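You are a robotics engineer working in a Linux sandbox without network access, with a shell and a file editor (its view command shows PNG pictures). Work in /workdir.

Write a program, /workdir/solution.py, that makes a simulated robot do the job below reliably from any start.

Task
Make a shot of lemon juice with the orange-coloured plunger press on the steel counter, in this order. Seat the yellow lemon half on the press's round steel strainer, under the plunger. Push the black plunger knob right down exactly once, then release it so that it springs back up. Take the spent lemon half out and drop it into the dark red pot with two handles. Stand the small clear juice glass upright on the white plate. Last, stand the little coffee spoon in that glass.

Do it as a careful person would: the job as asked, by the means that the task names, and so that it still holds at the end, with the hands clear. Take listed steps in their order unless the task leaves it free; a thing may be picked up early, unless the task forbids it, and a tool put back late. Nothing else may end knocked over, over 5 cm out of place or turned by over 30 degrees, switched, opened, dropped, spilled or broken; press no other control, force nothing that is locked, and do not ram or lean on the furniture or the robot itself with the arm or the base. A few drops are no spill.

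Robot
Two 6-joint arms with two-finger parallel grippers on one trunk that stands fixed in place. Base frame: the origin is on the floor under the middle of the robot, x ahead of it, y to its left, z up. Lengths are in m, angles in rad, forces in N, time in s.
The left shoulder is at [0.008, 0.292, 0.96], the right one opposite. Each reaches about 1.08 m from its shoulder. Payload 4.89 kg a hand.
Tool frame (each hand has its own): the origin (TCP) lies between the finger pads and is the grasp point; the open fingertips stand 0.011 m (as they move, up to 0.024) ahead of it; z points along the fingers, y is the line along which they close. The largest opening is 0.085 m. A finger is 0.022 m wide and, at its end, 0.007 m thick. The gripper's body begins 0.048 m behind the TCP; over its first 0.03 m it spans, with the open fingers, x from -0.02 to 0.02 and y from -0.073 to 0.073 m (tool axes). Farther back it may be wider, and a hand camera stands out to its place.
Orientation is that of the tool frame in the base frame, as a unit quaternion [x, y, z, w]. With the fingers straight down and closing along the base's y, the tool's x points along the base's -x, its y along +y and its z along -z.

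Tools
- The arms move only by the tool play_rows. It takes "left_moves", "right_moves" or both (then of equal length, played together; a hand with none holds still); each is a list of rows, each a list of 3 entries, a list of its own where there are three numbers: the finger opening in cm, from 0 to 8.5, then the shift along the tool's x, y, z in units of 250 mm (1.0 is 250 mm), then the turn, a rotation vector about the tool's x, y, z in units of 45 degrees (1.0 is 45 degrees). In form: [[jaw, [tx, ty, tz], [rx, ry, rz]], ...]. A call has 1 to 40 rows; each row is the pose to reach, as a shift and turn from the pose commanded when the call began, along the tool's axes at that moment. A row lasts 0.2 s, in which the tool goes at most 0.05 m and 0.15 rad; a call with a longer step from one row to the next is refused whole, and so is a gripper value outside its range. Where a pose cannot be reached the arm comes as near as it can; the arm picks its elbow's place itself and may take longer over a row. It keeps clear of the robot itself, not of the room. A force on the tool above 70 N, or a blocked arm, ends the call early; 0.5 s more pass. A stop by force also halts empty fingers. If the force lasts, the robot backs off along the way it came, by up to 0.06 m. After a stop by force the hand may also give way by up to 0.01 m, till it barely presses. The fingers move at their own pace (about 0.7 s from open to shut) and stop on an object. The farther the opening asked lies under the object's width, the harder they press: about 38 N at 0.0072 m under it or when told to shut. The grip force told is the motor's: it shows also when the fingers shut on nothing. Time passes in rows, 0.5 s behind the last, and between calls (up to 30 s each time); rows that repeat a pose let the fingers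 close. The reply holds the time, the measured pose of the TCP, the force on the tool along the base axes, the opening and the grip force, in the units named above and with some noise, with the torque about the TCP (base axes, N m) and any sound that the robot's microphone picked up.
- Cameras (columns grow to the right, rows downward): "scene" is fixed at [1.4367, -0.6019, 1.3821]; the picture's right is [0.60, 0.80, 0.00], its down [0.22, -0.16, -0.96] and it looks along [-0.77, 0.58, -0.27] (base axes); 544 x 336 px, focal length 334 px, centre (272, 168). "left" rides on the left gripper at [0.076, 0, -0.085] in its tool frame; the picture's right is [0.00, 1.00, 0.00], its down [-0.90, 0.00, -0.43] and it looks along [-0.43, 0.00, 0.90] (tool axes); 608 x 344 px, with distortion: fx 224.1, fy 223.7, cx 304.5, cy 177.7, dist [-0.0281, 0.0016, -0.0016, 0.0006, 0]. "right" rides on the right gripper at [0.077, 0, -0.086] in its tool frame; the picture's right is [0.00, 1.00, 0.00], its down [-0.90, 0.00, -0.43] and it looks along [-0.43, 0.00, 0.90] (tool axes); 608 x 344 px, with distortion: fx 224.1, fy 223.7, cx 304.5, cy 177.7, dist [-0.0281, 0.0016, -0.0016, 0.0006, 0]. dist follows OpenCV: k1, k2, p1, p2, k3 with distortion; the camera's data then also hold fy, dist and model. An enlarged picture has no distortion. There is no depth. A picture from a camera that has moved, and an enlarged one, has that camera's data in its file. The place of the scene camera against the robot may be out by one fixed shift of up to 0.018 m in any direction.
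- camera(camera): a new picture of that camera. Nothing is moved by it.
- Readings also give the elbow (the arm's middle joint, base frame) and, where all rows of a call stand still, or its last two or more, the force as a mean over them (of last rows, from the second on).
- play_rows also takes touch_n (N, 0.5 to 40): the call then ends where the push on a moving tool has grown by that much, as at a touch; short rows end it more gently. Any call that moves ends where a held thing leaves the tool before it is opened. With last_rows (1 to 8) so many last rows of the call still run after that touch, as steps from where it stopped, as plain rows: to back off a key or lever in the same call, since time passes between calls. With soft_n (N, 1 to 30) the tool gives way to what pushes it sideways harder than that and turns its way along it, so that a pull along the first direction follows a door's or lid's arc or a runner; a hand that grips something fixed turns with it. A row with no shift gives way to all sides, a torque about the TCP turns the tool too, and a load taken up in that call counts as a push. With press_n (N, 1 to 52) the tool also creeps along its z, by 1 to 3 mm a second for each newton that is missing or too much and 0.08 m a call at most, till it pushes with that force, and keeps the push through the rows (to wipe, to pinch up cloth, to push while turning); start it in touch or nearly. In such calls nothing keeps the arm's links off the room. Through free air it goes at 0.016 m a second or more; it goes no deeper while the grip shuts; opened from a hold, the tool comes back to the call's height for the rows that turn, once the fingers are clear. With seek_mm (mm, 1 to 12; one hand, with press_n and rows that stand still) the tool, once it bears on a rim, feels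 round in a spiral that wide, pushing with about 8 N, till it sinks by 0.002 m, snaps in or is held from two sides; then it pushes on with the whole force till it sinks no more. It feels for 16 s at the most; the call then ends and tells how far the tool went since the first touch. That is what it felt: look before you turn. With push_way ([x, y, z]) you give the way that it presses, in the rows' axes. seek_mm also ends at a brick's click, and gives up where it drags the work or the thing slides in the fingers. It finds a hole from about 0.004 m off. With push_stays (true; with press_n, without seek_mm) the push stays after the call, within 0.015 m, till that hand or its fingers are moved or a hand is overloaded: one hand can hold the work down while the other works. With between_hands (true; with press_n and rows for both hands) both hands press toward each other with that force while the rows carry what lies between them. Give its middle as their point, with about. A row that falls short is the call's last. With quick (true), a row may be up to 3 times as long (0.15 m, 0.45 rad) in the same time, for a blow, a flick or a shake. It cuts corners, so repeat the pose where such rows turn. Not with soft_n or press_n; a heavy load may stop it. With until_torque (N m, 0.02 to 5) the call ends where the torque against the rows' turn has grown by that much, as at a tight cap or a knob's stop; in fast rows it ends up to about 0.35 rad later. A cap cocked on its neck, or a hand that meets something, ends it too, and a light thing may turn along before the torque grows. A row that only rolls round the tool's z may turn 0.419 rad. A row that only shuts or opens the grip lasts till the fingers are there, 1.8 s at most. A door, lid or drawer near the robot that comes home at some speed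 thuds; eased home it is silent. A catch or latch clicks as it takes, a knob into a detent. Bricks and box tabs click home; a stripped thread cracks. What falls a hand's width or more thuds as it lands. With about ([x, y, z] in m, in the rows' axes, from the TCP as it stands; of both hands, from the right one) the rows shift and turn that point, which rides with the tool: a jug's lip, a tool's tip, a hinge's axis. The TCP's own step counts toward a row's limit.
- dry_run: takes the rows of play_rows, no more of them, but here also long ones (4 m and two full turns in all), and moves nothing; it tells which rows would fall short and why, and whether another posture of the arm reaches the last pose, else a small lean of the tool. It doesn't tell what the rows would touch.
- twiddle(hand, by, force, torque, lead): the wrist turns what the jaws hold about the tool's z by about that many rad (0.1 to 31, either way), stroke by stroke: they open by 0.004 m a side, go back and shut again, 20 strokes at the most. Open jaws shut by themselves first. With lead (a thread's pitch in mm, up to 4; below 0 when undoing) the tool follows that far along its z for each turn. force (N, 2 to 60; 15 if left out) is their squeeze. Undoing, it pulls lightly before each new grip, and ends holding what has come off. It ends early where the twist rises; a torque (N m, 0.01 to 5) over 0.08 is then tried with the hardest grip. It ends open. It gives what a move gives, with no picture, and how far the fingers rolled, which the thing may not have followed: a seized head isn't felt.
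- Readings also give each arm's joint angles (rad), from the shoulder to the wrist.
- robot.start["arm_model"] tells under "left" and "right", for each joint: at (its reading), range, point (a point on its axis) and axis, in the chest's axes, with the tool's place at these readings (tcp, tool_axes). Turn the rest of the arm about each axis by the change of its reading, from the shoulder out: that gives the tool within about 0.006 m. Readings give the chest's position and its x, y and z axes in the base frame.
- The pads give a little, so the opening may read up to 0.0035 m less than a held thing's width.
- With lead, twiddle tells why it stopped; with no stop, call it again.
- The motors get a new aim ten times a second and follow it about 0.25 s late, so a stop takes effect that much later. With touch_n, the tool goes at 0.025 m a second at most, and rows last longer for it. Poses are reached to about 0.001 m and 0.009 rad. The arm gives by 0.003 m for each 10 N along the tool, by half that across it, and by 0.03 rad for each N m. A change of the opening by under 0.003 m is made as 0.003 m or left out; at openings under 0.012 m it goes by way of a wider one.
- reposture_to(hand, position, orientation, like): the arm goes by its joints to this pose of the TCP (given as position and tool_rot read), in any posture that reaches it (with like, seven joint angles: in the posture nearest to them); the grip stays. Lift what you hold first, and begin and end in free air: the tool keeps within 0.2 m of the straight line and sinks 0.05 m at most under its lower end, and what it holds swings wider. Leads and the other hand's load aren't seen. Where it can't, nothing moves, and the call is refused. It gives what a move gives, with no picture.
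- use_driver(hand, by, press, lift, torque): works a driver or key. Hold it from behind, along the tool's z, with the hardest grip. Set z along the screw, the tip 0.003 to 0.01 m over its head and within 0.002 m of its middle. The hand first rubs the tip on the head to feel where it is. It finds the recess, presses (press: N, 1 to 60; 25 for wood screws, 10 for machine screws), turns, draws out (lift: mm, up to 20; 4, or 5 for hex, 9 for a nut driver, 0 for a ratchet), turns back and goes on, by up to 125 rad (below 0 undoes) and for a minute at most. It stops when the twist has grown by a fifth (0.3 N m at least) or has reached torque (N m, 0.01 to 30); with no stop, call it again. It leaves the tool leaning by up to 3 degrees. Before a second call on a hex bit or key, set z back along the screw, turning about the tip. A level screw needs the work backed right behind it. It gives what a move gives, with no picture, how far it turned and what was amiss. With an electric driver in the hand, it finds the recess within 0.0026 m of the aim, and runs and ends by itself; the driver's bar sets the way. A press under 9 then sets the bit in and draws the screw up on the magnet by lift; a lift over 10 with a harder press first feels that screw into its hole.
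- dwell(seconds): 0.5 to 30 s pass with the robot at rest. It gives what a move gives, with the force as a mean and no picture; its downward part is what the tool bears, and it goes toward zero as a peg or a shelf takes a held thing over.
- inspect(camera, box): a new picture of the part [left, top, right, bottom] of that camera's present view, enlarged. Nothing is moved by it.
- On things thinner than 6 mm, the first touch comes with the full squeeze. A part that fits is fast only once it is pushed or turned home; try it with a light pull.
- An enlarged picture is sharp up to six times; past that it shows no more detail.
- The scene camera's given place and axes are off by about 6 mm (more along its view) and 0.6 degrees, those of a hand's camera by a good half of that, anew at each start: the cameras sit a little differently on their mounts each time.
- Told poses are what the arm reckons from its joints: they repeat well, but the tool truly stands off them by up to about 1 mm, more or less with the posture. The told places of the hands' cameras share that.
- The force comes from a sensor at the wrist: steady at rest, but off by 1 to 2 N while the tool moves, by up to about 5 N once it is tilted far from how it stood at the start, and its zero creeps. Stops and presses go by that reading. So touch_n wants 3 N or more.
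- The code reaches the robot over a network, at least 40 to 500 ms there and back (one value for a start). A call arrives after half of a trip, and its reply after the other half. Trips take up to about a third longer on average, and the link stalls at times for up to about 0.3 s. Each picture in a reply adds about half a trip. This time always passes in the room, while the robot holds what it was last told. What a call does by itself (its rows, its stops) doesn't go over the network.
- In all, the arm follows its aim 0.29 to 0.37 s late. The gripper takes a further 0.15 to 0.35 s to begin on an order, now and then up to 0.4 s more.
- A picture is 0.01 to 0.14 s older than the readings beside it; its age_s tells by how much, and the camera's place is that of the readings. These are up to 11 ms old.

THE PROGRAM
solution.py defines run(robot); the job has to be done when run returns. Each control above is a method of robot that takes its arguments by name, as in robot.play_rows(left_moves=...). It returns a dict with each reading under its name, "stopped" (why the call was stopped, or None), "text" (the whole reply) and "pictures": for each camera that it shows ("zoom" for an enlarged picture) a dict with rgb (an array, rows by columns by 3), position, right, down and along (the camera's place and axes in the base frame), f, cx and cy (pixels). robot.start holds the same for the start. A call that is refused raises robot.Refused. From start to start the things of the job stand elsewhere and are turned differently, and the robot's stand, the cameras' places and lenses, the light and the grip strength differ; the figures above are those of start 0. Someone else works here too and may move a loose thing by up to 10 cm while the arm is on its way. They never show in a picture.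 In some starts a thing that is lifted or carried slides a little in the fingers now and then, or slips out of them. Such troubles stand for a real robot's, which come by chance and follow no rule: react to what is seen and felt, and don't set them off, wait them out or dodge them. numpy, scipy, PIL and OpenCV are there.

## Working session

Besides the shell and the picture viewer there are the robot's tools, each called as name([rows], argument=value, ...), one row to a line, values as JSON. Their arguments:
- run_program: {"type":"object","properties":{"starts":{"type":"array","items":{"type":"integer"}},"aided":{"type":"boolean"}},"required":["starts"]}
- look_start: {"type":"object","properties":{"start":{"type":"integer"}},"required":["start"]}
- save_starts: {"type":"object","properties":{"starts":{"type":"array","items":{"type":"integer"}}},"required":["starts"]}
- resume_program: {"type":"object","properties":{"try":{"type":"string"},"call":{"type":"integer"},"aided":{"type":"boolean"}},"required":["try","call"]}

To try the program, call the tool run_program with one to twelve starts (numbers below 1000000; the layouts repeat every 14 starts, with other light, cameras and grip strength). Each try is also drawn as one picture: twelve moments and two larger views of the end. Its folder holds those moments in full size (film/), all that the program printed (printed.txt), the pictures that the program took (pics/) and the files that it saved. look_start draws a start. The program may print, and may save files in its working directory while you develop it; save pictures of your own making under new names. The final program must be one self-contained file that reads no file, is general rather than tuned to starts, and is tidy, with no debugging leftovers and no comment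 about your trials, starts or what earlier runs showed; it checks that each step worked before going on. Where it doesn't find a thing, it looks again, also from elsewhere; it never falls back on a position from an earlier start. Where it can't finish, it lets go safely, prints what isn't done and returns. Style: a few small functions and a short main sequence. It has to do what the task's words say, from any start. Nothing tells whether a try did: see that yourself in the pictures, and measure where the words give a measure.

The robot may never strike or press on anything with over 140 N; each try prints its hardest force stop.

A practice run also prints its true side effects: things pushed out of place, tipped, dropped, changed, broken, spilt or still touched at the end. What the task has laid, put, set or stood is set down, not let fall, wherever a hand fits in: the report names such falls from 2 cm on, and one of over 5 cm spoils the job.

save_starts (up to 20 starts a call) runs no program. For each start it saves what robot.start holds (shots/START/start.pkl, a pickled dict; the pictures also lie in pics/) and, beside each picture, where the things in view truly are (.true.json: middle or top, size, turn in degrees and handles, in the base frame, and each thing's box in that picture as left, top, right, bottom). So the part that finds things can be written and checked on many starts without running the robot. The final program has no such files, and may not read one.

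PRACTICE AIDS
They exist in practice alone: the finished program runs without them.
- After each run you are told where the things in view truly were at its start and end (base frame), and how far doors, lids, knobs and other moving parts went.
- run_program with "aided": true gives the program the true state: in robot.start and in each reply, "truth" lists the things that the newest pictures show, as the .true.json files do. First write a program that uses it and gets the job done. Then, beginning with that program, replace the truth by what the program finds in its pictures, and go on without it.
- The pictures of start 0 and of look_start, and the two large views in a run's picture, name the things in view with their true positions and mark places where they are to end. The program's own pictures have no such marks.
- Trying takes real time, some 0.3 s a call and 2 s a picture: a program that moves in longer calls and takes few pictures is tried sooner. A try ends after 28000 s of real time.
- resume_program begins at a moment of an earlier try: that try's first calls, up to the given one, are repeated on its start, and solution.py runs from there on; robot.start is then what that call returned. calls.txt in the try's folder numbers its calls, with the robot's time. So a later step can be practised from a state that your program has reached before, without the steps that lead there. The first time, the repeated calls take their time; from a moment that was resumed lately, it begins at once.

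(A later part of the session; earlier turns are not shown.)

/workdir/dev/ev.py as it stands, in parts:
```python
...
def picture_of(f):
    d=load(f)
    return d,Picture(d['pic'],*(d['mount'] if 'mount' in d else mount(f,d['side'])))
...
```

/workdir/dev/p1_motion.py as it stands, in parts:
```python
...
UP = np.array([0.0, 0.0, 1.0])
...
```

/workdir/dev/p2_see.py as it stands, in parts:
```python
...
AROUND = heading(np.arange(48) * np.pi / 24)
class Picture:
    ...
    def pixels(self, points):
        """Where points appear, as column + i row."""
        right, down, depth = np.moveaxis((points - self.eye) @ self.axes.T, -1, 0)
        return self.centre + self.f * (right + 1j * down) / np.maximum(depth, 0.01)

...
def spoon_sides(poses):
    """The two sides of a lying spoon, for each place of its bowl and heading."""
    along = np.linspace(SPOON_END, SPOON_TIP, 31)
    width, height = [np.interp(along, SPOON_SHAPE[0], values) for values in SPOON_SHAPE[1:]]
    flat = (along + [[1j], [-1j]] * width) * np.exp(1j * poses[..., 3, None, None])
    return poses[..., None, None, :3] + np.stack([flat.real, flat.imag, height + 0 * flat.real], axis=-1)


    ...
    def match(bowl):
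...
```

View /tmp/a.png

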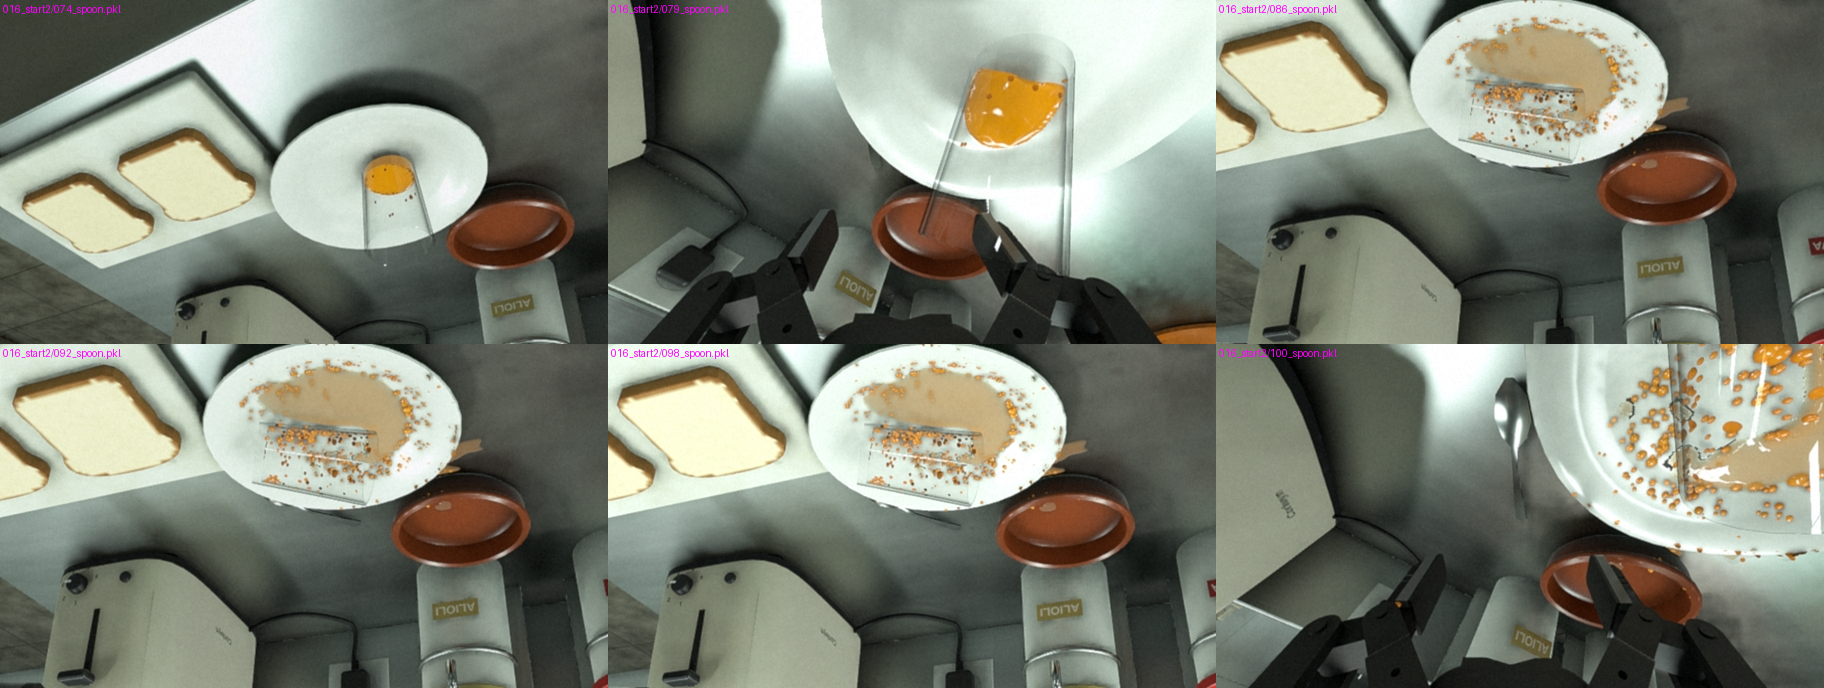

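run_program(starts=[28,29,30,31,32,33,34,35,36,37,38,39], aided=true)

```text
start 28: the program ran to its end; ended at 593 s after 253 calls; force stops 0; side effects: none; picture: runs/021_start28/film.png
truly, at the start (base frame, m): lemon half middle [0.744, -0.207, 0.902], turned -83.0 degrees; citrus press strainer top [0.88, 0.04, 1.034], turned 90.0 degrees; citrus press plunger middle [0.88, 0.04, 1.193], slid to -0.0 (shut 0.0, open 0.086); enamel pot middle [0.774, 0.434, 0.94], turned -40.0 degrees; small glass middle [0.923, 0.05, 0.942], turned -157.0 degrees; serving platter middle [0.739, -0.167, 0.894], turned -83.0 degrees; coffee spoon middle [0.716, -0.408, 0.885], turned 66.0 degrees
truly, at the end (base frame, m): lemon half middle [0.801, 0.436, 0.897], turned -30.0 degrees; citrus press strainer top [0.88, 0.04, 1.034], turned 90.0 degrees; citrus press plunger middle [0.88, 0.04, 1.193], slid to -0.0 (shut 0.0, open 0.086); enamel pot middle [0.774, 0.434, 0.94], turned -40.0 degrees; small glass middle [0.758, -0.167, 0.939], turned -163.0 degrees; serving platter middle [0.739, -0.167, 0.894], turned -83.0 degrees; coffee spoon middle [0.759, -0.159, 0.951], turned -139.0 degrees
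truly, parts that move: citrus press plunger slides from 0 (shut) to 86 (open) mm: -0 at the start, -0 to 77.6 on the way, -0 at the end; napkin drawer slides from 0 (shut) to 400 (open) mm: 0 at the start, 0 to 0 on the way, 0 at the end; brava sauce pump head slides from 0 (shut) to 30 (open) mm: -0 at the start, -0 to -0 on the way, -0 at the end; dish cupboard left door turns from 0 (shut) to 105 (open) degrees: 0 at the start, 0 to 0 on the way, 0 at the end; roll drawer slides from 0 (shut) to 400 (open) mm: 0 at the start, 0 to 0 on the way, 0 at the end; toaster browning dial turns from 0 (shut) to 250 (open) degrees: 100 at the start, 100 to 100 on the way, 100 at the end; alioli pump head slides from 0 (shut) to 30 (open) mm: -0 at the start, -0 to -0 on the way, -0 at the end
seat the lemon: stopped in row 5 (left hand): the held thing left the tool

start 29: the program ran to its end; ended at 392 s after 221 calls; force stops 0; side effects: none; picture: runs/021_start29/film.png
truly, at the start (base frame, m): lemon half middle [0.759, -0.176, 0.902], turned -158.0 degrees; citrus press strainer top [0.78, 0.04, 1.034], turned 90.0 degrees; citrus press plunger middle [0.78, 0.04, 1.193], slid to -0.0 (shut 0.0, open 0.086); enamel pot middle [0.698, 0.429, 0.94], turned 82.0 degrees; small glass middle [0.78, 0.04, 0.942], turned -90.0 degrees; serving platter middle [0.796, -0.162, 0.894], turned -158.0 degrees; coffee spoon middle [0.722, -0.457, 0.885], turned 160.0 degrees
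truly, at the end (base frame, m): lemon half middle [0.731, 0.428, 0.894], turned -108.0 degrees; citrus press strainer top [0.78, 0.04, 1.034], turned 90.0 degrees; citrus press plunger middle [0.78, 0.04, 1.193], slid to -0.0 (shut 0.0, open 0.086); enamel pot middle [0.698, 0.429, 0.94], turned 82.0 degrees; small glass middle [0.793, -0.159, 0.939], turned -89.0 degrees; serving platter middle [0.796, -0.162, 0.894], turned -158.0 degrees; coffee spoon middle [0.799, -0.158, 0.95], turned -171.0 degrees
truly, parts that move: citrus press plunger slides from 0 (shut) to 86 (open) mm: -0 at the start, -0 to 74.9 on the way, -0 at the end; napkin drawer slides from 0 (shut) to 400 (open) mm: 0 at the start, 0 to 0 on the way, 0 at the end; alioli pump head slides from 0 (shut) to 30 (open) mm: -0 at the start, -0 to -0 on the way, -0 at the end; brava sauce pump head slides from 0 (shut) to 30 (open) mm: -0 at the start, -0 to -0 on the way, -0 at the end; roll drawer slides from 0 (shut) to 400 (open) mm: 0 at the start, 0 to 0 on the way, 0 at the end; toaster browning dial turns from 0 (shut) to 250 (open) degrees: 100 at the start, 100 to 100 on the way, 100 at the end; toaster lever slides from 0 (shut) to 76 (open) mm: -0 at the start, -0 to -0 on the way, -0 at the end
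solution.py:348: RuntimeWarning: invalid value encountered in divide
  return np.nan_to_num(-np.real(self.sample(edges, (lines[..., 1:, :] + lines[..., :-1, :]) / 2) * np.abs(turn) / turn))

start 30: the program ran to its end; ended at 497 s after 238 calls; force stops 0; side effects: none; picture: runs/021_start30/film.png
truly, at the start (base frame, m): lemon half middle [0.759, -0.279, 0.902], turned -166.0 degrees; citrus press strainer top [0.88, -0.06, 1.034], turned 90.0 degrees; citrus press plunger middle [0.88, -0.06, 1.193], slid to -0.0 (shut 0.0, open 0.086); enamel pot middle [0.976, 0.323, 0.94], turned -74.0 degrees; small glass middle [0.902, -0.028, 0.942], turned 121.0 degrees; serving platter middle [0.798, -0.27, 0.894], turned -166.0 degrees; coffee spoon middle [0.875, -0.478, 0.885], turned 114.0 degrees
truly, at the end (base frame, m): lemon half middle [1.003, 0.317, 0.898], turned -117.0 degrees; citrus press strainer top [0.88, -0.06, 1.034], turned 90.0 degrees; citrus press plunger middle [0.88, -0.06, 1.193], slid to -0.0 (shut 0.0, open 0.086); enamel pot middle [0.976, 0.323, 0.94], turned -74.0 degrees; small glass middle [0.792, -0.268, 0.939], turned 122.0 degrees; serving platter middle [0.798, -0.27, 0.894], turned -166.0 degrees; coffee spoon middle [0.798, -0.27, 0.951], turned 178.0 degrees
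truly, parts that move: citrus press plunger slides from 0 (shut) to 86 (open) mm: -0 at the start, -0 to 76.7 on the way, -0 at the end; brava sauce pump head slides from 0 (shut) to 30 (open) mm: -0 at the start, -0 to -0 on the way, -0 at the end; napkin drawer slides from 0 (shut) to 400 (open) mm: 0 at the start, 0 to 0 on the way, 0 at the end; roll drawer slides from 0 (shut) to 400 (open) mm: 0 at the start, 0 to 0 on the way, 0 at the end; alioli pump head slides from 0 (shut) to 30 (open) mm: -0 at the start, -0 to -0 on the way, -0 at the end; toaster browning dial turns from 0 (shut) to 250 (open) degrees: 100 at the start, 100 to 100 on the way, 100 at the end; toaster lever slides from 0 (shut) to 76 (open) mm: -0 at the start, -0 to -0 on the way, -0 at the end

start 31: the program ran to its end; ended at 381 s after 220 calls; force stops 0; side effects: none; picture: runs/021_start31/film.png
truly, at the start (base frame, m): lemon half middle [0.807, -0.171, 0.902], turned 69.0 degrees; citrus press strainer top [0.83, -0.01, 1.034], turned 90.0 degrees; citrus press plunger middle [0.83, -0.01, 1.193], slid to -0.0 (shut 0.0, open 0.086); enamel pot middle [0.764, 0.302, 0.94], turned 142.0 degrees; small glass middle [0.83, -0.01, 0.942], turned -90.0 degrees; serving platter middle [0.793, -0.209, 0.894], turned 69.0 degrees; coffee spoon middle [0.702, -0.476, 0.885], turned 128.0 degrees
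truly, at the end (base frame, m): lemon half middle [0.793, 0.311, 0.897], turned 80.0 degrees; citrus press strainer top [0.83, -0.01, 1.034], turned 90.0 degrees; citrus press plunger middle [0.83, -0.01, 1.193], slid to -0.0 (shut 0.0, open 0.086); enamel pot middle [0.764, 0.302, 0.94], turned 142.0 degrees; small glass middle [0.803, -0.21, 0.939], turned -100.0 degrees; serving platter middle [0.793, -0.209, 0.894], turned 69.0 degrees; coffee spoon middle [0.808, -0.206, 0.951], turned -159.0 degrees
truly, parts that move: citrus press plunger slides from 0 (shut) to 86 (open) mm: -0 at the start, -0 to 78.1 on the way, -0 at the end; napkin drawer slides from 0 (shut) to 400 (open) mm: 0 at the start, 0 to 0 on the way, 0 at the end; alioli pump head slides from 0 (shut) to 30 (open) mm: -0 at the start, -0 to -0 on the way, -0 at the end; brava sauce pump head slides from 0 (shut) to 30 (open) mm: -0 at the start, -0 to -0 on the way, -0 at the end; roll drawer slides from 0 (shut) to 400 (open) mm: 0 at the start, 0 to 0 on the way, 0 at the end; toaster browning dial turns from 0 (shut) to 250 (open) degrees: 100 at the start, 100 to 100 on the way, 100 at the end; toaster lever slides from 0 (shut) to 76 (open) mm: -0 at the start, -0 to -0 on the way, -0 at the end

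start 32: the program ran to its end; ended at 427 s after 237 calls; force stops 0; side effects: none; picture: runs/021_start32/film.png
truly, at the start (base frame, m): lemon half middle [0.711, -0.045, 0.902], turned 117.0 degrees; citrus press strainer top [0.83, 0.19, 1.034], turned 90.0 degrees; citrus press plunger middle [0.83, 0.19, 1.193], slid to -0.0 (shut 0.0, open 0.086); enamel pot middle [0.771, 0.507, 0.94], turned -55.0 degrees; small glass middle [0.787, 0.182, 0.942], turned -18.0 degrees; serving platter middle [0.729, -0.081, 0.894], turned 117.0 degrees; coffee spoon middle [0.776, -0.296, 0.885], turned 32.0 degrees
truly, at the end (base frame, m): lemon half middle [0.803, 0.511, 0.894], turned -172.0 degrees; citrus press strainer top [0.83, 0.19, 1.034], turned 90.0 degrees; citrus press plunger middle [0.83, 0.19, 1.193], slid to -0.0 (shut 0.0, open 0.086); enamel pot middle [0.771, 0.507, 0.94], turned -55.0 degrees; small glass middle [0.733, -0.083, 0.939], turned -45.0 degrees; serving platter middle [0.729, -0.081, 0.894], turned 117.0 degrees; coffee spoon middle [0.739, -0.084, 0.95], turned 174.0 degrees; heat lamp switch middle [0.819, 0.5, 1.432], turned to -30.0 degrees (shut -30.0, open 30.0)
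truly, parts that move: citrus press plunger slides from 0 (shut) to 86 (open) mm: -0 at the start, -0 to 74.3 on the way, -0 at the end; heat lamp switch turns from -30 (shut) to 30 (open) degrees: -30 at the start, -30 to -30 on the way, -30 at the end; napkin drawer slides from 0 (shut) to 400 (open) mm: 0 at the start, 0 to 0 on the way, 0 at the end; brava sauce pump head slides from 0 (shut) to 30 (open) mm: -0 at the start, -0 to -0 on the way, -0 at the end; roll drawer slides from 0 (shut) to 400 (open) mm: 0 at the start, 0 to 0 on the way, 0 at the end; alioli pump head slides from 0 (shut) to 30 (open) mm: -0 at the start, -0 to -0 on the way, -0 at the end; toaster browning dial turns from 0 (shut) to 250 (open) degrees: 100 at the start, 100 to 100 on the way, 100 at the end; toaster lever slides from 0 (shut) to 76 (open) mm: -0 at the start, -0 to -0 on the way, -0 at the end

start 33: the program ran to its end; ended at 478 s after 238 calls; force stops 0; side effects: none; picture: runs/021_start33/film.png
truly, at the start (base frame, m): lemon half middle [0.645, -0.24, 0.902], turned 168.0 degrees; citrus press strainer top [0.78, -0.06, 1.034], turned 90.0 degrees; citrus press plunger middle [0.78, -0.06, 1.193], slid to -0.0 (shut 0.0, open 0.086); enamel pot middle [0.686, 0.296, 0.94], turned -161.0 degrees; small glass middle [0.797, -0.025, 0.942], turned -26.0 degrees; serving platter middle [0.684, -0.248, 0.894], turned 168.0 degrees; coffee spoon middle [0.632, -0.498, 0.885], turned -159.0 degrees; heat lamp switch middle [0.769, 0.25, 1.432], turned to -30.0 degrees (shut -30.0, open 30.0)
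truly, at the end (base frame, m): lemon half middle [0.718, 0.3, 0.894], turned -160.0 degrees; citrus press strainer top [0.78, -0.06, 1.034], turned 90.0 degrees; citrus press plunger middle [0.78, -0.06, 1.193], slid to -0.0 (shut 0.0, open 0.086); enamel pot middle [0.686, 0.296, 0.94], turned -161.0 degrees; small glass middle [0.69, -0.253, 0.939], turned -15.0 degrees; serving platter middle [0.684, -0.248, 0.894], turned 168.0 degrees; coffee spoon middle [0.695, -0.25, 0.951], turned -176.0 degrees; heat lamp switch middle [0.769, 0.25, 1.432], turned to -30.0 degrees (shut -30.0, open 30.0)
truly, parts that move: citrus press plunger slides from 0 (shut) to 86 (open) mm: -0 at the start, -0 to 74.2 on the way, -0 at the end; heat lamp switch turns from -30 (shut) to 30 (open) degrees: -30 at the start, -30 to -30 on the way, -30 at the end; brava sauce pump head slides from 0 (shut) to 30 (open) mm: -0 at the start, -0 to -0 on the way, -0 at the end; alioli pump head slides from 0 (shut) to 30 (open) mm: -0 at the start, -0 to -0 on the way, -0 at the end; napkin drawer slides from 0 (shut) to 400 (open) mm: 0 at the start, 0 to 0 on the way, 0 at the end; roll drawer slides from 0 (shut) to 400 (open) mm: 0 at the start, 0 to 0 on the way, 0 at the end; toaster browning dial turns from 0 (shut) to 250 (open) degrees: 100 at the start, 100 to 100 on the way, 100 at the end; dish cupboard left door turns from 0 (shut) to 105 (open) degrees: 0 at the start, 0 to 0 on the way, 0 at the end

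start 34: the program ran to its end; ended at 524 s after 244 calls; force stops 0; side effects: none; picture: runs/021_start34/film.png
truly, at the start (base frame, m): lemon half middle [0.881, -0.373, 0.902], turned 22.0 degrees; citrus press strainer top [0.93, -0.11, 1.034], turned 90.0 degrees; citrus press plunger middle [0.93, -0.11, 1.193], slid to -0.0 (shut 0.0, open 0.086); enamel pot middle [0.894, 0.209, 0.94], turned 175.0 degrees; small glass middle [0.946, -0.076, 0.942], turned 37.0 degrees; serving platter middle [0.844, -0.388, 0.894], turned 22.0 degrees; coffee spoon middle [0.832, -0.577, 0.885], turned -180.0 degrees
truly, at the end (base frame, m): lemon half middle [0.926, 0.216, 0.898], turned 64.0 degrees; citrus press strainer top [0.93, -0.11, 1.034], turned 90.0 degrees; citrus press plunger middle [0.93, -0.11, 1.193], slid to -0.0 (shut 0.0, open 0.086); enamel pot middle [0.894, 0.209, 0.94], turned 175.0 degrees; small glass middle [0.837, -0.39, 0.939], turned 11.0 degrees; serving platter middle [0.844, -0.388, 0.894], turned 22.0 degrees; coffee spoon middle [0.843, -0.389, 0.951], turned 172.0 degrees
truly, parts that move: citrus press plunger slides from 0 (shut) to 86 (open) mm: -0 at the start, -0 to 76.2 on the way, -0 at the end; napkin drawer slides from 0 (shut) to 400 (open) mm: 0 at the start, 0 to 0 on the way, 0 at the end; brava sauce pump head slides from 0 (shut) to 30 (open) mm: -0 at the start, -0 to -0 on the way, -0 at the end; alioli pump head slides from 0 (shut) to 30 (open) mm: -0 at the start, -0 to -0 on the way, -0 at the end; roll drawer slides from 0 (shut) to 400 (open) mm: 0 at the start, 0 to 0 on the way, 0 at the end; toaster browning dial turns from 0 (shut) to 250 (open) degrees: 100 at the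 start, 100 to 100 on the way, 100 at the end; toaster lever slides from 0 (shut) to 76 (open) mm: -0 at the start, -0 to -0 on the way, -0 at the end; toaster cancel button slides from 0 (shut) to 2 (open) mm: -0 at the start, -0 to -0 on the way, -0 at the end

start 35: the program ran to its end; ended at 404 s after 220 calls; force stops 0; side effects: none; picture: runs/021_start35/film.png
truly, at the start (base frame, m): lemon half middle [0.737, -0.219, 0.902], turned 106.0 degrees; citrus press strainer top [0.88, -0.06, 1.034], turned 90.0 degrees; citrus press plunger middle [0.88, -0.06, 1.193], slid to -0.0 (shut 0.0, open 0.086); enamel pot middle [0.796, 0.448, 0.94], turned 98.0 degrees; small glass middle [0.88, -0.06, 0.942], turned -90.0 degrees; serving platter middle [0.748, -0.258, 0.894], turned 106.0 degrees; coffee spoon middle [0.839, -0.545, 0.885], turned -131.0 degrees
truly, at the end (base frame, m): citrus press strainer top [0.88, -0.06, 1.034], turned 90.0 degrees; citrus press plunger middle [0.88, -0.06, 1.193], slid to -0.0 (shut 0.0, open 0.086); enamel pot middle [0.796, 0.448, 0.94], turned 98.0 degrees; small glass middle [0.743, -0.261, 0.939], turned -90.0 degrees; serving platter middle [0.748, -0.258, 0.894], turned 106.0 degrees; coffee spoon middle [0.749, -0.26, 0.95], turned -177.0 degrees
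truly, parts that move: citrus press plunger slides from 0 (shut) to 86 (open) mm: -0 at the start, -0 to 76.2 on the way, -0 at the end; brava sauce pump head slides from 0 (shut) to 30 (open) mm: -0 at the start, -0 to -0 on the way, -0 at the end; napkin drawer slides from 0 (shut) to 400 (open) mm: 0 at the start, 0 to 0 on the way, 0 at the end; roll drawer slides from 0 (shut) to 400 (open) mm: 0 at the start, 0 to 0 on the way, 0 at the end; alioli pump head slides from 0 (shut) to 30 (open) mm: -0 at the start, -0 to -0 on the way, -0 at the end; toaster browning dial turns from 0 (shut) to 250 (open) degrees: 100 at the start, 100 to 100 on the way, 100 at the end; toaster lever slides from 0 (shut) to 76 (open) mm: -0 at the start, -0 to -0 on the way, -0 at the end

start 36: the program ran to its end; ended at 598 s after 310 calls; force stops 0; side effects: none; picture: runs/021_start36/film.png
truly, at the start (base frame, m): lemon half middle [0.864, -0.049, 0.902], turned 79.0 degrees; citrus press strainer top [0.98, 0.09, 1.034], turned 90.0 degrees; citrus press plunger middle [0.98, 0.09, 1.193], slid to -0.0 (shut 0.0, open 0.086); enamel pot middle [0.898, 0.327, 0.94], turned 34.0 degrees; small glass middle [0.933, 0.098, 0.942], turned 11.0 degrees; serving platter middle [0.856, -0.088, 0.894], turned 79.0 degrees; coffee spoon middle [0.846, -0.351, 0.885], turned -83.0 degrees
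truly, at the end (base frame, m): lemon half middle [0.928, 0.325, 0.896], turned 102.0 degrees; citrus press strainer top [0.98, 0.09, 1.034], turned 90.0 degrees; citrus press plunger middle [0.98, 0.09, 1.193], slid to -0.0 (shut 0.0, open 0.086); enamel pot middle [0.898, 0.327, 0.94], turned 34.0 degrees; small glass middle [0.854, -0.085, 0.939], turned -7.0 degrees; serving platter middle [0.856, -0.088, 0.894], turned 78.0 degrees; coffee spoon middle [0.864, -0.074, 0.954], turned -139.0 degrees
truly, parts that move: citrus press plunger slides from 0 (shut) to 86 (open) mm: -0 at the start, -0 to 72 on the way, -0 at the end; napkin drawer slides from 0 (shut) to 400 (open) mm: 0 at the start, 0 to 0 on the way, 0 at the end; brava sauce pump head slides from 0 (shut) to 30 (open) mm: -0 at the start, -0 to -0 on the way, -0 at the end; roll drawer slides from 0 (shut) to 400 (open) mm: 0 at the start, 0 to 0 on the way, 0 at the end; dish cupboard left door turns from 0 (shut) to 105 (open) degrees: 0 at the start, 0 to 0 on the way, 0 at the end
drop the lemon into the pot: stopped in row 5 (left hand): the held thing left the tool
stand the spoon in the glass: the spoon is not in the fingers
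stand the spoon in the glass: stopped in row 15 (right hand): the held thing left the tool

start 37: the program ran to its end; ended at 544 s after 245 calls; force stops 0; side effects: none; picture: runs/021_start37/film.png
truly, at the start (base frame, m): lemon half middle [0.896, -0.185, 0.902], turned -102.0 degrees; citrus press strainer top [0.83, 0.04, 1.034], turned 90.0 degrees; citrus press plunger middle [0.83, 0.04, 1.193], slid to -0.0 (shut 0.0, open 0.086); enamel pot middle [0.738, 0.29, 0.94], turned 166.0 degrees; small glass middle [0.83, 0.04, 0.942], turned -90.0 degrees; serving platter middle [0.904, -0.146, 0.894], turned -102.0 degrees; coffee spoon middle [0.793, -0.361, 0.885], turned -58.0 degrees
truly, at the end (base frame, m): lemon half middle [0.769, 0.288, 0.893], turned -111.0 degrees; citrus press strainer top [0.83, 0.04, 1.034], turned 90.0 degrees; citrus press plunger middle [0.83, 0.04, 1.193], slid to -0.0 (shut 0.0, open 0.086); enamel pot middle [0.738, 0.29, 0.94], turned 166.0 degrees; small glass middle [0.897, -0.143, 0.939], turned -91.0 degrees; serving platter middle [0.904, -0.146, 0.894], turned -102.0 degrees; coffee spoon middle [0.901, -0.138, 0.951], turned -149.0 degrees
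truly, parts that move: citrus press plunger slides from 0 (shut) to 86 (open) mm: -0 at the start, -0 to 77.4 on the way, -0 at the end; napkin drawer slides from 0 (shut) to 400 (open) mm: 0 at the start, 0 to 0 on the way, 0 at the end; alioli pump head slides from 0 (shut) to 30 (open) mm: -0 at the start, -0 to -0 on the way, -0 at the end; brava sauce pump head slides from 0 (shut) to 30 (open) mm: -0 at the start, -0 to -0 on the way, -0 at the end; roll drawer slides from 0 (shut) to 400 (open) mm: 0 at the start, 0 to 0 on the way, 0 at the end; dish cupboard left door turns from 0 (shut) to 105 (open) degrees: 0 at the start, 0 to 0 on the way, 0 at the end
drop the lemon into the pot: stopped in row 3 (left hand): the held thing left the tool

start 38: the program ran to its end; ended at 542 s after 239 calls; force stops 0; side effects: none; picture: runs/021_start38/film.png
truly, at the start (base frame, m): lemon half middle [1.021, -0.218, 0.902], turned 9.0 degrees; citrus press strainer top [0.93, -0.01, 1.034], turned 90.0 degrees; citrus press plunger middle [0.93, -0.01, 1.193], slid to -0.0 (shut 0.0, open 0.086); enamel pot middle [0.866, 0.32, 0.94], turned -103.0 degrees; small glass middle [0.93, -0.01, 0.942], turned -90.0 degrees; serving platter middle [0.982, -0.225, 0.894], turned 9.0 degrees; coffee spoon middle [0.894, -0.508, 0.885], turned 38.0 degrees
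truly, at the end (base frame, m): lemon half middle [0.896, 0.312, 0.895], turned 42.0 degrees; citrus press strainer top [0.93, -0.01, 1.034], turned 90.0 degrees; citrus press plunger middle [0.93, -0.01, 1.193], slid to -0.0 (shut 0.0, open 0.086); enamel pot middle [0.866, 0.32, 0.94], turned -103.0 degrees; small glass middle [0.977, -0.226, 0.939], turned -117.0 degrees; serving platter middle [0.982, -0.225, 0.894], turned 9.0 degrees; coffee spoon middle [0.982, -0.224, 0.95], turned -156.0 degrees
truly, parts that move: citrus press plunger slides from 0 (shut) to 86 (open) mm: -0 at the start, -0 to 73.9 on the way, -0 at the end; napkin drawer slides from 0 (shut) to 400 (open) mm: 0 at the start, 0 to 0 on the way, 0 at the end; alioli pump head slides from 0 (shut) to 30 (open) mm: -0 at the start, -0 to -0 on the way, -0 at the end; brava sauce pump head slides from 0 (shut) to 30 (open) mm: -0 at the start, -0 to -0 on the way, -0 at the end; roll drawer slides from 0 (shut) to 400 (open) mm: 0 at the start, 0 to 0 on the way, 0 at the end; toaster cancel button slides from 0 (shut) to 2 (open) mm: -0 at the start, -0 to -0 on the way, -0 at the end; toaster browning dial turns from 0 (shut) to 250 (open) degrees: 100 at the start, 100 to 100 on the way, 100 at the end; toaster lever slides from 0 (shut) to 76 (open) mm: -0 at the start, -0 to -0 on the way, -0 at the end
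stand the spoon in the glass: stopped in row 13 (right hand): the held thing left the tool

start 39: the program ran to its end; ended at 510 s after 240 calls; force stops 0; side effects: none; picture: runs/021_start39/film.png
truly, at the start (base frame, m): lemon half middle [0.696, -0.289, 0.902], turned 8.0 degrees; citrus press strainer top [0.78, 0.04, 1.034], turned 90.0 degrees; citrus press plunger middle [0.78, 0.04, 1.193], slid to -0.0 (shut 0.0, open 0.086); enamel pot middle [0.742, 0.428, 0.94], turned -82.0 degrees; small glass middle [0.797, 0.076, 0.942], turned -149.0 degrees; serving platter middle [0.656, -0.295, 0.894], turned 8.0 degrees; coffee spoon middle [0.585, -0.48, 0.884], turned 1.0 degrees
truly, at the end (base frame, m): lemon half middle [0.769, 0.432, 0.898], turned 64.0 degrees; citrus press strainer top [0.78, 0.04, 1.034], turned 90.0 degrees; citrus press plunger middle [0.78, 0.04, 1.193], slid to -0.0 (shut 0.0, open 0.086); enamel pot middle [0.742, 0.428, 0.94], turned -82.0 degrees; small glass middle [0.659, -0.302, 0.939], turned -173.0 degrees; serving platter middle [0.656, -0.295, 0.894], turned 8.0 degrees; coffee spoon middle [0.664, -0.305, 0.95], turned 155.0 degrees; heat lamp switch middle [0.769, 0.35, 1.432], turned to -30.0 degrees (shut -30.0, open 30.0)
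truly, parts that move: citrus press plunger slides from 0 (shut) to 86 (open) mm: -0 at the start, -0 to 72.5 on the way, -0 at the end; heat lamp switch turns from -30 (shut) to 30 (open) degrees: -30 at the start, -30 to -30 on the way, -30 at the end; napkin drawer slides from 0 (shut) to 400 (open) mm: 0 at the start, 0 to 0 on the way, 0 at the end; brava sauce pump head slides from 0 (shut) to 30 (open) mm: -0 at the start, -0 to -0 on the way, -0 at the end; alioli pump head slides from 0 (shut) to 30 (open) mm: -0 at the start, -0 to -0 on the way, -0 at the end; dish cupboard left door turns from 0 (shut) to 105 (open) degrees: 0 at the start, 0 to 0 on the way, 0 at the end; roll drawer slides from 0 (shut) to 400 (open) mm: 0 at the start, 0 to 0 on the way, 0 at the end
```

```bash
cd /workdir; grep -H "WRONG\|MISSED\|False$" runs/021_*/log.txt | sed 's/runs.021_//; s/.log.txt//' ; grep -H "juice \|stood " runs/021_*/log.txt | grep PIC | sed 's/runs.021_//; s/.log.txt:PIC//' | tr '\n' ';'; du -sh runs; df -h . | tail -1
```

```text
start28:PIC 22 glass r rng=0.93 score=1.60 at=[0.983 0.065 0.88 ] err=[ 60.2  15.5 -12. ]  WRONG
start38:PIC 74 stood l False
start39:PIC 22 glass l rng=0.84 score=1.61 at=[ 0.88  -0.026  0.88 ] err=[  83.4 -102.4  -12. ]  WRONG
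start39:PIC 24 glass l rng=0.34 score=1.80 at=[0.885 0.023 0.88 ] err=[ 88.4 -53.  -12. ]  WRONG
start28 49 juice r True;start28 75 stood r True;start28 76 stood l True;start29 41 juice r True;start29 67 stood r True;start29 68 stood l True;start30 44 juice r True;start30 70 stood r True;start30 71 stood l True;start31 41 juice r True;start31 67 stood r True;start31 68 stood l True;start32 44 juice r True;start32 70 stood r True;start32 71 stood l True;start33 44 juice r True;start33 70 stood r True;start33 71 stood l True;start34 44 juice r True;start34 70 stood r True;start34 71 stood l True;start35 41 juice r True;start35 67 stood r True;start35 68 stood l True;start36 44 juice r True;start36 90 stood r True;start36 91 stood l True;start37 41 juice r True;start37 72 stood r True;start37 73 stood l True;start38 41 juice r True;start38 73 stood r True;start38 74 stood l False;start39 44 juice r True;start39 70 stood r True;start39 71 stood l True;1.7G	runs
/dev/vda        252G  3.1G   79G   4% /
```

View /workdir/runs/021_start36/film.png

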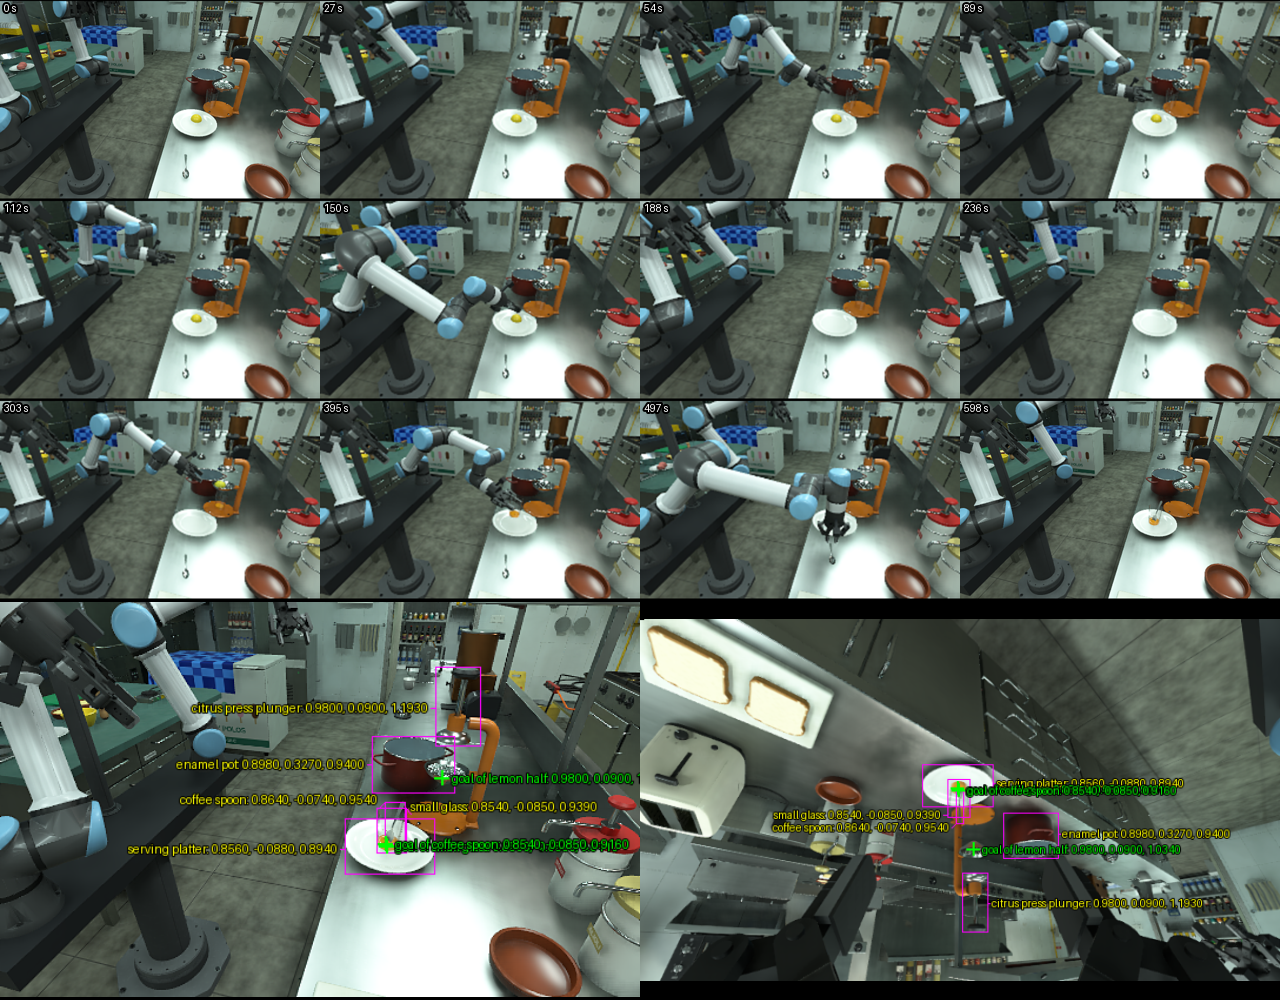

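```bash
cd /workdir && cat > dev/show.py <<'E'
"""show.py cols files: dumped pictures with the true (green) and found (red) places."""
import sys; sys.path.insert(0,'dev')
from ev import *
tiles=[]; cols=int(sys.argv[1])
for f in sys.argv[2:]:
    d,pic=picture_of(f); im=np.ascontiguousarray(d['pic']['rgb'][...,::-1]); n=d['label'] if d['label'] in d['P'] else 'glass'
    def draw(p,c):
        pts={'glass':np.vstack([p[:3]+0.027*AROUND[::3],p[:3]+0.033*AROUND[::3]+0.1*UP]),'lemon':p[:3]+0.029*AROUND[::3],'plate':p[:3]+0.107*AROUND+0.028*UP,'pot':p[:3]+0.1*AROUND+0.12*UP,'press':p[:3]+0.087*AROUND}.get(n)
        if n=='spoon': pts=spoon_sides(p).reshape(-1,3)[::3]
        for q in pic.pixels(pts):
            if abs(q)<3000: cv2.circle(im,(int(round(q.real)),int(round(q.imag))),1,c,-1)
    if os.environ.get('BARE') is None:
        draw(d['P'][n],(0,255,0))
        if isinstance(d.get('result'),tuple): draw(d['result'][1],(0,0,255))
    im=cv2.resize(im,(608,344)); cv2.putText(im,f[5:-4],(3,12),0,0.4,(255,0,255),1); tiles.append(im)
while len(tiles)%cols: tiles.append(tiles[0]*0)
cv2.imwrite('/tmp/a.png',np.vstack([np.hstack(tiles[i:i+cols]) for i in range(0,len(tiles),cols)]))
E
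python dev/show.py 2 runs/021_start28/022* runs/021_start39/022* runs/021_start39/024* runs/021_start38/074*; grep PIC runs/021_start39/log.txt | sed -n 15,28p; grep PIC runs/021_start28/log.txt | sed -n 15,28p
```

```text
PIC 15 fingers l trust=0.59 [-0.1 -2.1 -4.9]
PIC 16 press l rng=0.31 score=2.25 at=[0.781 0.04  0.892] err=[ 0.9 -0.4  0. ]  
PIC 17 glass l rng=0.32 score=1.52 at=[0.795 0.076 0.892] err=[-1.7 -0.1  0. ]  
PIC 18 press r rng=0.78 score=1.69 at=[0.784 0.035 0.892] err=[ 4.3 -5.3  0. ]  
PIC 19 press l rng=0.73 score=1.50 at=[0.778 0.043 0.892] err=[-1.8  3.   0. ]  
PIC 20 plate r rng=0.55 score=1.71 at=[ 0.656 -0.299  0.88 ] err=[ 0.5 -4.1  0. ]  
PIC 21 pot l rng=0.60 score=2.50 at=[0.745 0.425 0.88 ] err=[ 3.4 -2.9  0. ]  
PIC 22 glass l rng=0.84 score=1.61 at=[ 0.88  -0.026  0.88 ] err=[  83.4 -102.4  -12. ]  WRONG
PIC 23 fingers l trust=0.59 [-0.1 -2.1 -4.9]
PIC 24 glass l rng=0.34 score=1.80 at=[0.885 0.023 0.88 ] err=[ 88.4 -53.  -12. ]  WRONG
PIC 25 glass l rng=0.23 score=2.31 at=[0.779 0.039 0.892] err=[-1.7 -0.8  0. ]  
PIC 26 plate r rng=0.55 score=1.71 at=[ 0.656 -0.299  0.88 ] err=[ 0.5 -4.1  0. ]  
PIC 27 pot l rng=0.60 score=2.50 at=[0.746 0.426 0.88 ] err=[ 4.1 -1.6  0. ]  
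PIC 28 lemon r rng=0.55 score=0.79 at=[ 0.693 -0.296  0.889] err=[-2.9 -7.4  0. ]  
PIC 15 fingers l trust=0.63 [-2.1  1.1  2.4]
PIC 16 press l rng=0.29 score=2.27 at=[0.883 0.041 0.892] err=[2.6 0.9 0. ]  
PIC 17 glass l rng=0.32 score=1.50 at=[0.926 0.05  0.892] err=[ 2.5 -0.1  0. ]  
PIC 18 press r rng=0.86 score=1.27 at=[0.894 0.054 0.892] err=[14.2 13.8  0. ]  
PIC 19 press l rng=0.79 score=1.91 at=[0.881 0.044 0.892] err=[1.2 3.7 0. ]  
PIC 20 plate r rng=0.65 score=1.84 at=[ 0.739 -0.174  0.88 ] err=[ 0.4 -7.1  0. ]  
PIC 21 pot l rng=0.61 score=2.50 at=[0.775 0.435 0.88 ] err=[1.1 1.4 0. ]  
PIC 22 glass r rng=0.93 score=1.60 at=[0.983 0.065 0.88 ] err=[ 60.2  15.5 -12. ]  WRONG
PIC 23 fingers l trust=0.63 [-2.1  1.1  2.4]
PIC 24 glass l rng=0.24 score=2.52 at=[0.924 0.051 0.892] err=[0.9 0.8 0. ]  
PIC 25 glass l rng=0.22 score=2.25 at=[0.883 0.043 0.892] err=[-1.   2.3  0. ]  
PIC 26 plate r rng=0.65 score=1.86 at=[ 0.739 -0.174  0.88 ] err=[ 0.4 -7.1  0. ]  
PIC 27 pot l rng=0.61 score=2.50 at=[0.774 0.434 0.88 ] err=[0.4 0.1 0. ]  
PIC 28 lemon r rng=0.62 score=0.06 at=[ 0.707 -0.619  0.88 ] err=  
```

View /tmp/a.png

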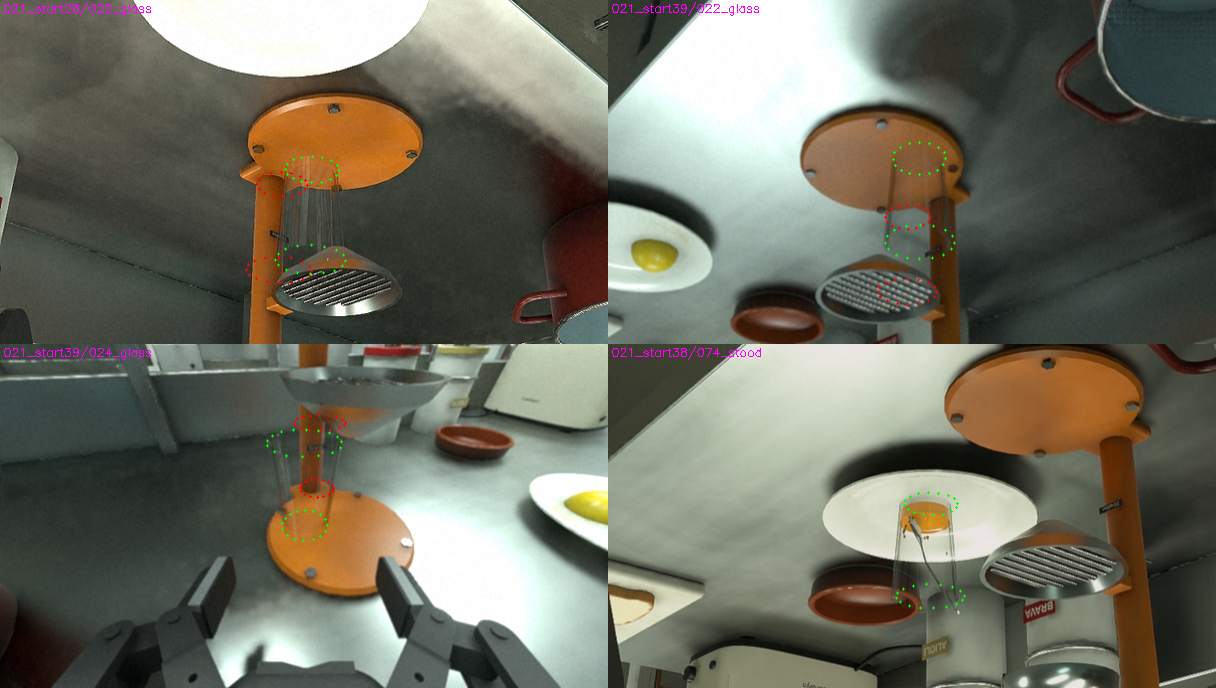

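```bash
cd /workdir && cat > dev/stats.py <<'E'
import sys,re,glob,numpy as np,collections
D=collections.defaultdict(list)
for f in sys.argv[1:]:
    step=''
    for l in open(f):
        if l.startswith('=='): step=l.split()[1][:14]
        m=re.match(r'PIC (\d+) (\w+) (\w) rng=([\d.]+) score=([-\d.]+) at=.*err=\[([^\]]*)\]',l)
        if m:
            e=np.array(m[6].split(),float); s=float(m[5])
            if s>1: D[m[2],'far' if float(m[4])>.45 else 'near',step if m[2] in('glass','lemon','press') else ''].append((np.linalg.norm(e),s,f.split('/')[1][-2:]+'/'+m[1]))
for k,v in sorted(D.items()):
    e=[x[0] for x in v]; s=[x[1] for x in v]
    print(*k,len(v),'err',np.percentile(e,[50,90]).round(1),[(round(float(a),1),c) for a,b,c in sorted(v)[-2:]],'score',np.median(s).round(2),[(b,c) for a,b,c in sorted(v,key=lambda x:x[1])[:2]])
E
python dev/stats.py runs/021_*/log.txt; grep -h align runs/021_*/log.txt | tr '\n' ';'
```

```text
glass far push_the_plung 24 err [ 4.7 10.1] [(10.6, '29/37'), (14.0, '38/34')] score 2.5 [(1.68, '28/45'), (1.8, '30/37')]
glass far put_the_glass_ 12 err [ 5.7 58.2] [(63.3, '28/22'), (132.6, '39/22')] score 2.22 [(1.54, '30/22'), (1.6, '28/22')]
glass far see_the_juice_ 12 err [ 3.4 10.3] [(10.9, '38/40'), (11.0, '29/40')] score 2.6 [(2.07, '29/40'), (2.2, '30/43')]
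glass far stand_the_glas 12 err [ 4.5 10.9] [(11.3, '38/52'), (11.5, '29/52')] score 2.62 [(1.98, '29/52'), (2.18, '28/60')]
glass far stand_the_spoo 27 err [ 8.9 12.4] [(12.8, '38/68'), (13.6, '37/71')] score 2.86 [(1.39, '37/71'), (2.37, '31/66')]
glass near find_the_press 12 err [1.8 2.7] [(2.8, '37/17'), (3.2, '38/17')] score 2.32 [(1.5, '28/17'), (1.52, '39/17')]
glass near put_the_glass_ 14 err [1.8 3.3] [(3.6, '34/24'), (103.8, '39/24')] score 2.37 [(1.71, '34/24'), (1.8, '39/24')]
glass near stand_the_glas 24 err [2.3 5.5] [(6.0, '28/64'), (7.6, '28/62')] score 2.5 [(1.84, '39/57'), (1.87, '33/57')]
lemon far drop_the_lemon 14 err [ 7.2 11.6] [(11.7, '33/48'), (12.2, '39/48')] score 1.98 [(1.5, '36/53'), (1.55, '38/45')]
lemon far push_the_plung 24 err [4.8 8.4] [(9.2, '37/35'), (13.3, '36/39')] score 1.81 [(1.46, '34/38'), (1.54, '36/38')]
lemon far seat_the_lemon 16 err [2.3 4.2] [(4.3, '38/26'), (4.8, '36/30')] score 2.84 [(2.71, '36/30'), (2.71, '38/26')]
lemon far see_the_juice_ 12 err [ 7.1 11.9] [(11.9, '39/45'), (12.0, '34/45')] score 1.96 [(1.59, '38/42'), (1.59, '39/45')]
lemon near drop_the_lemon 27 err [4.4 5.7] [(6.2, '37/47'), (6.8, '37/52')] score 2.61 [(1.69, '31/49'), (1.76, '30/52')]
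lemon near seat_the_lemon 25 err [1.2 2.5] [(3.1, '28/38'), (4.3, '28/39')] score 2.78 [(1.61, '32/34'), (1.73, '33/34')]
plate far  115 err [5.5 9.3] [(12.2, '38/38'), (12.2, '38/50')] score 2.0 [(1.24, '37/60'), (1.34, '29/55')]
pot far  104 err [2.6 5.1] [(8.7, '37/14'), (9.3, '37/13')] score 2.5 [(2.34, '28/59'), (2.34, '28/66')]
pot near  12 err [6.5 7.8] [(7.8, '33/51'), (9.4, '28/56')] score 1.6 [(1.43, '30/51'), (1.44, '38/48')]
press far find_the_press 41 err [ 5.4 12.4] [(19.8, '28/18'), (21.2, '28/5')] score 1.69 [(1.09, '37/19'), (1.21, '32/18')]
press near find_the_press 12 err [2.3 3.6] [(3.7, '38/16'), (3.9, '37/16')] score 2.24 [(2.0, '30/16'), (2.0, '34/16')]
spoon far  20 err [2.8 5.3] [(5.9, '36/86'), (8.4, '33/63')] score 1.36 [(1.06, '33/64'), (1.09, '36/86')]
spoon near  15 err [1.6 3.2] [(3.8, '38/71'), (4.4, '36/88')] score 1.38 [(1.18, '30/68'), (1.24, '39/68')]
align right [0.02 0.75 0.01];align left [ 0.09 -0.14  0.03];align right [0.52 0.53 0.13];align left [-0.07 -0.19 -0.02];align right [0.38 0.15 0.12];align left [-0.21 -0.27 -0.09];align right [-0.08  0.61 -0.02];align left [ 0.43 -0.36  0.15];align right [-0.16  0.29 -0.13];align left [-0.24  0.27 -0.01];align right [-0.14  0.03 -0.04];align left [0.09 0.21 0.05];align right [-0.13  0.06 -0.04];align left [ 0.05 -0.04  0.03];align right [ 0.07 -0.38  0.02];align left [-0.4  -0.13 -0.16];align right [0.28 0.12 0.14];align left [0.03 0.09 0.01];align right [0.66 0.07 0.24];align left [ 0.07 -0.54  0.02];align right [0.33 0.28 0.13];align left [ 0.33 -0.22  0.14];align right [-0.46 -0.08 -0.15];align left [ 0.02 -0.26  0.01];
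```

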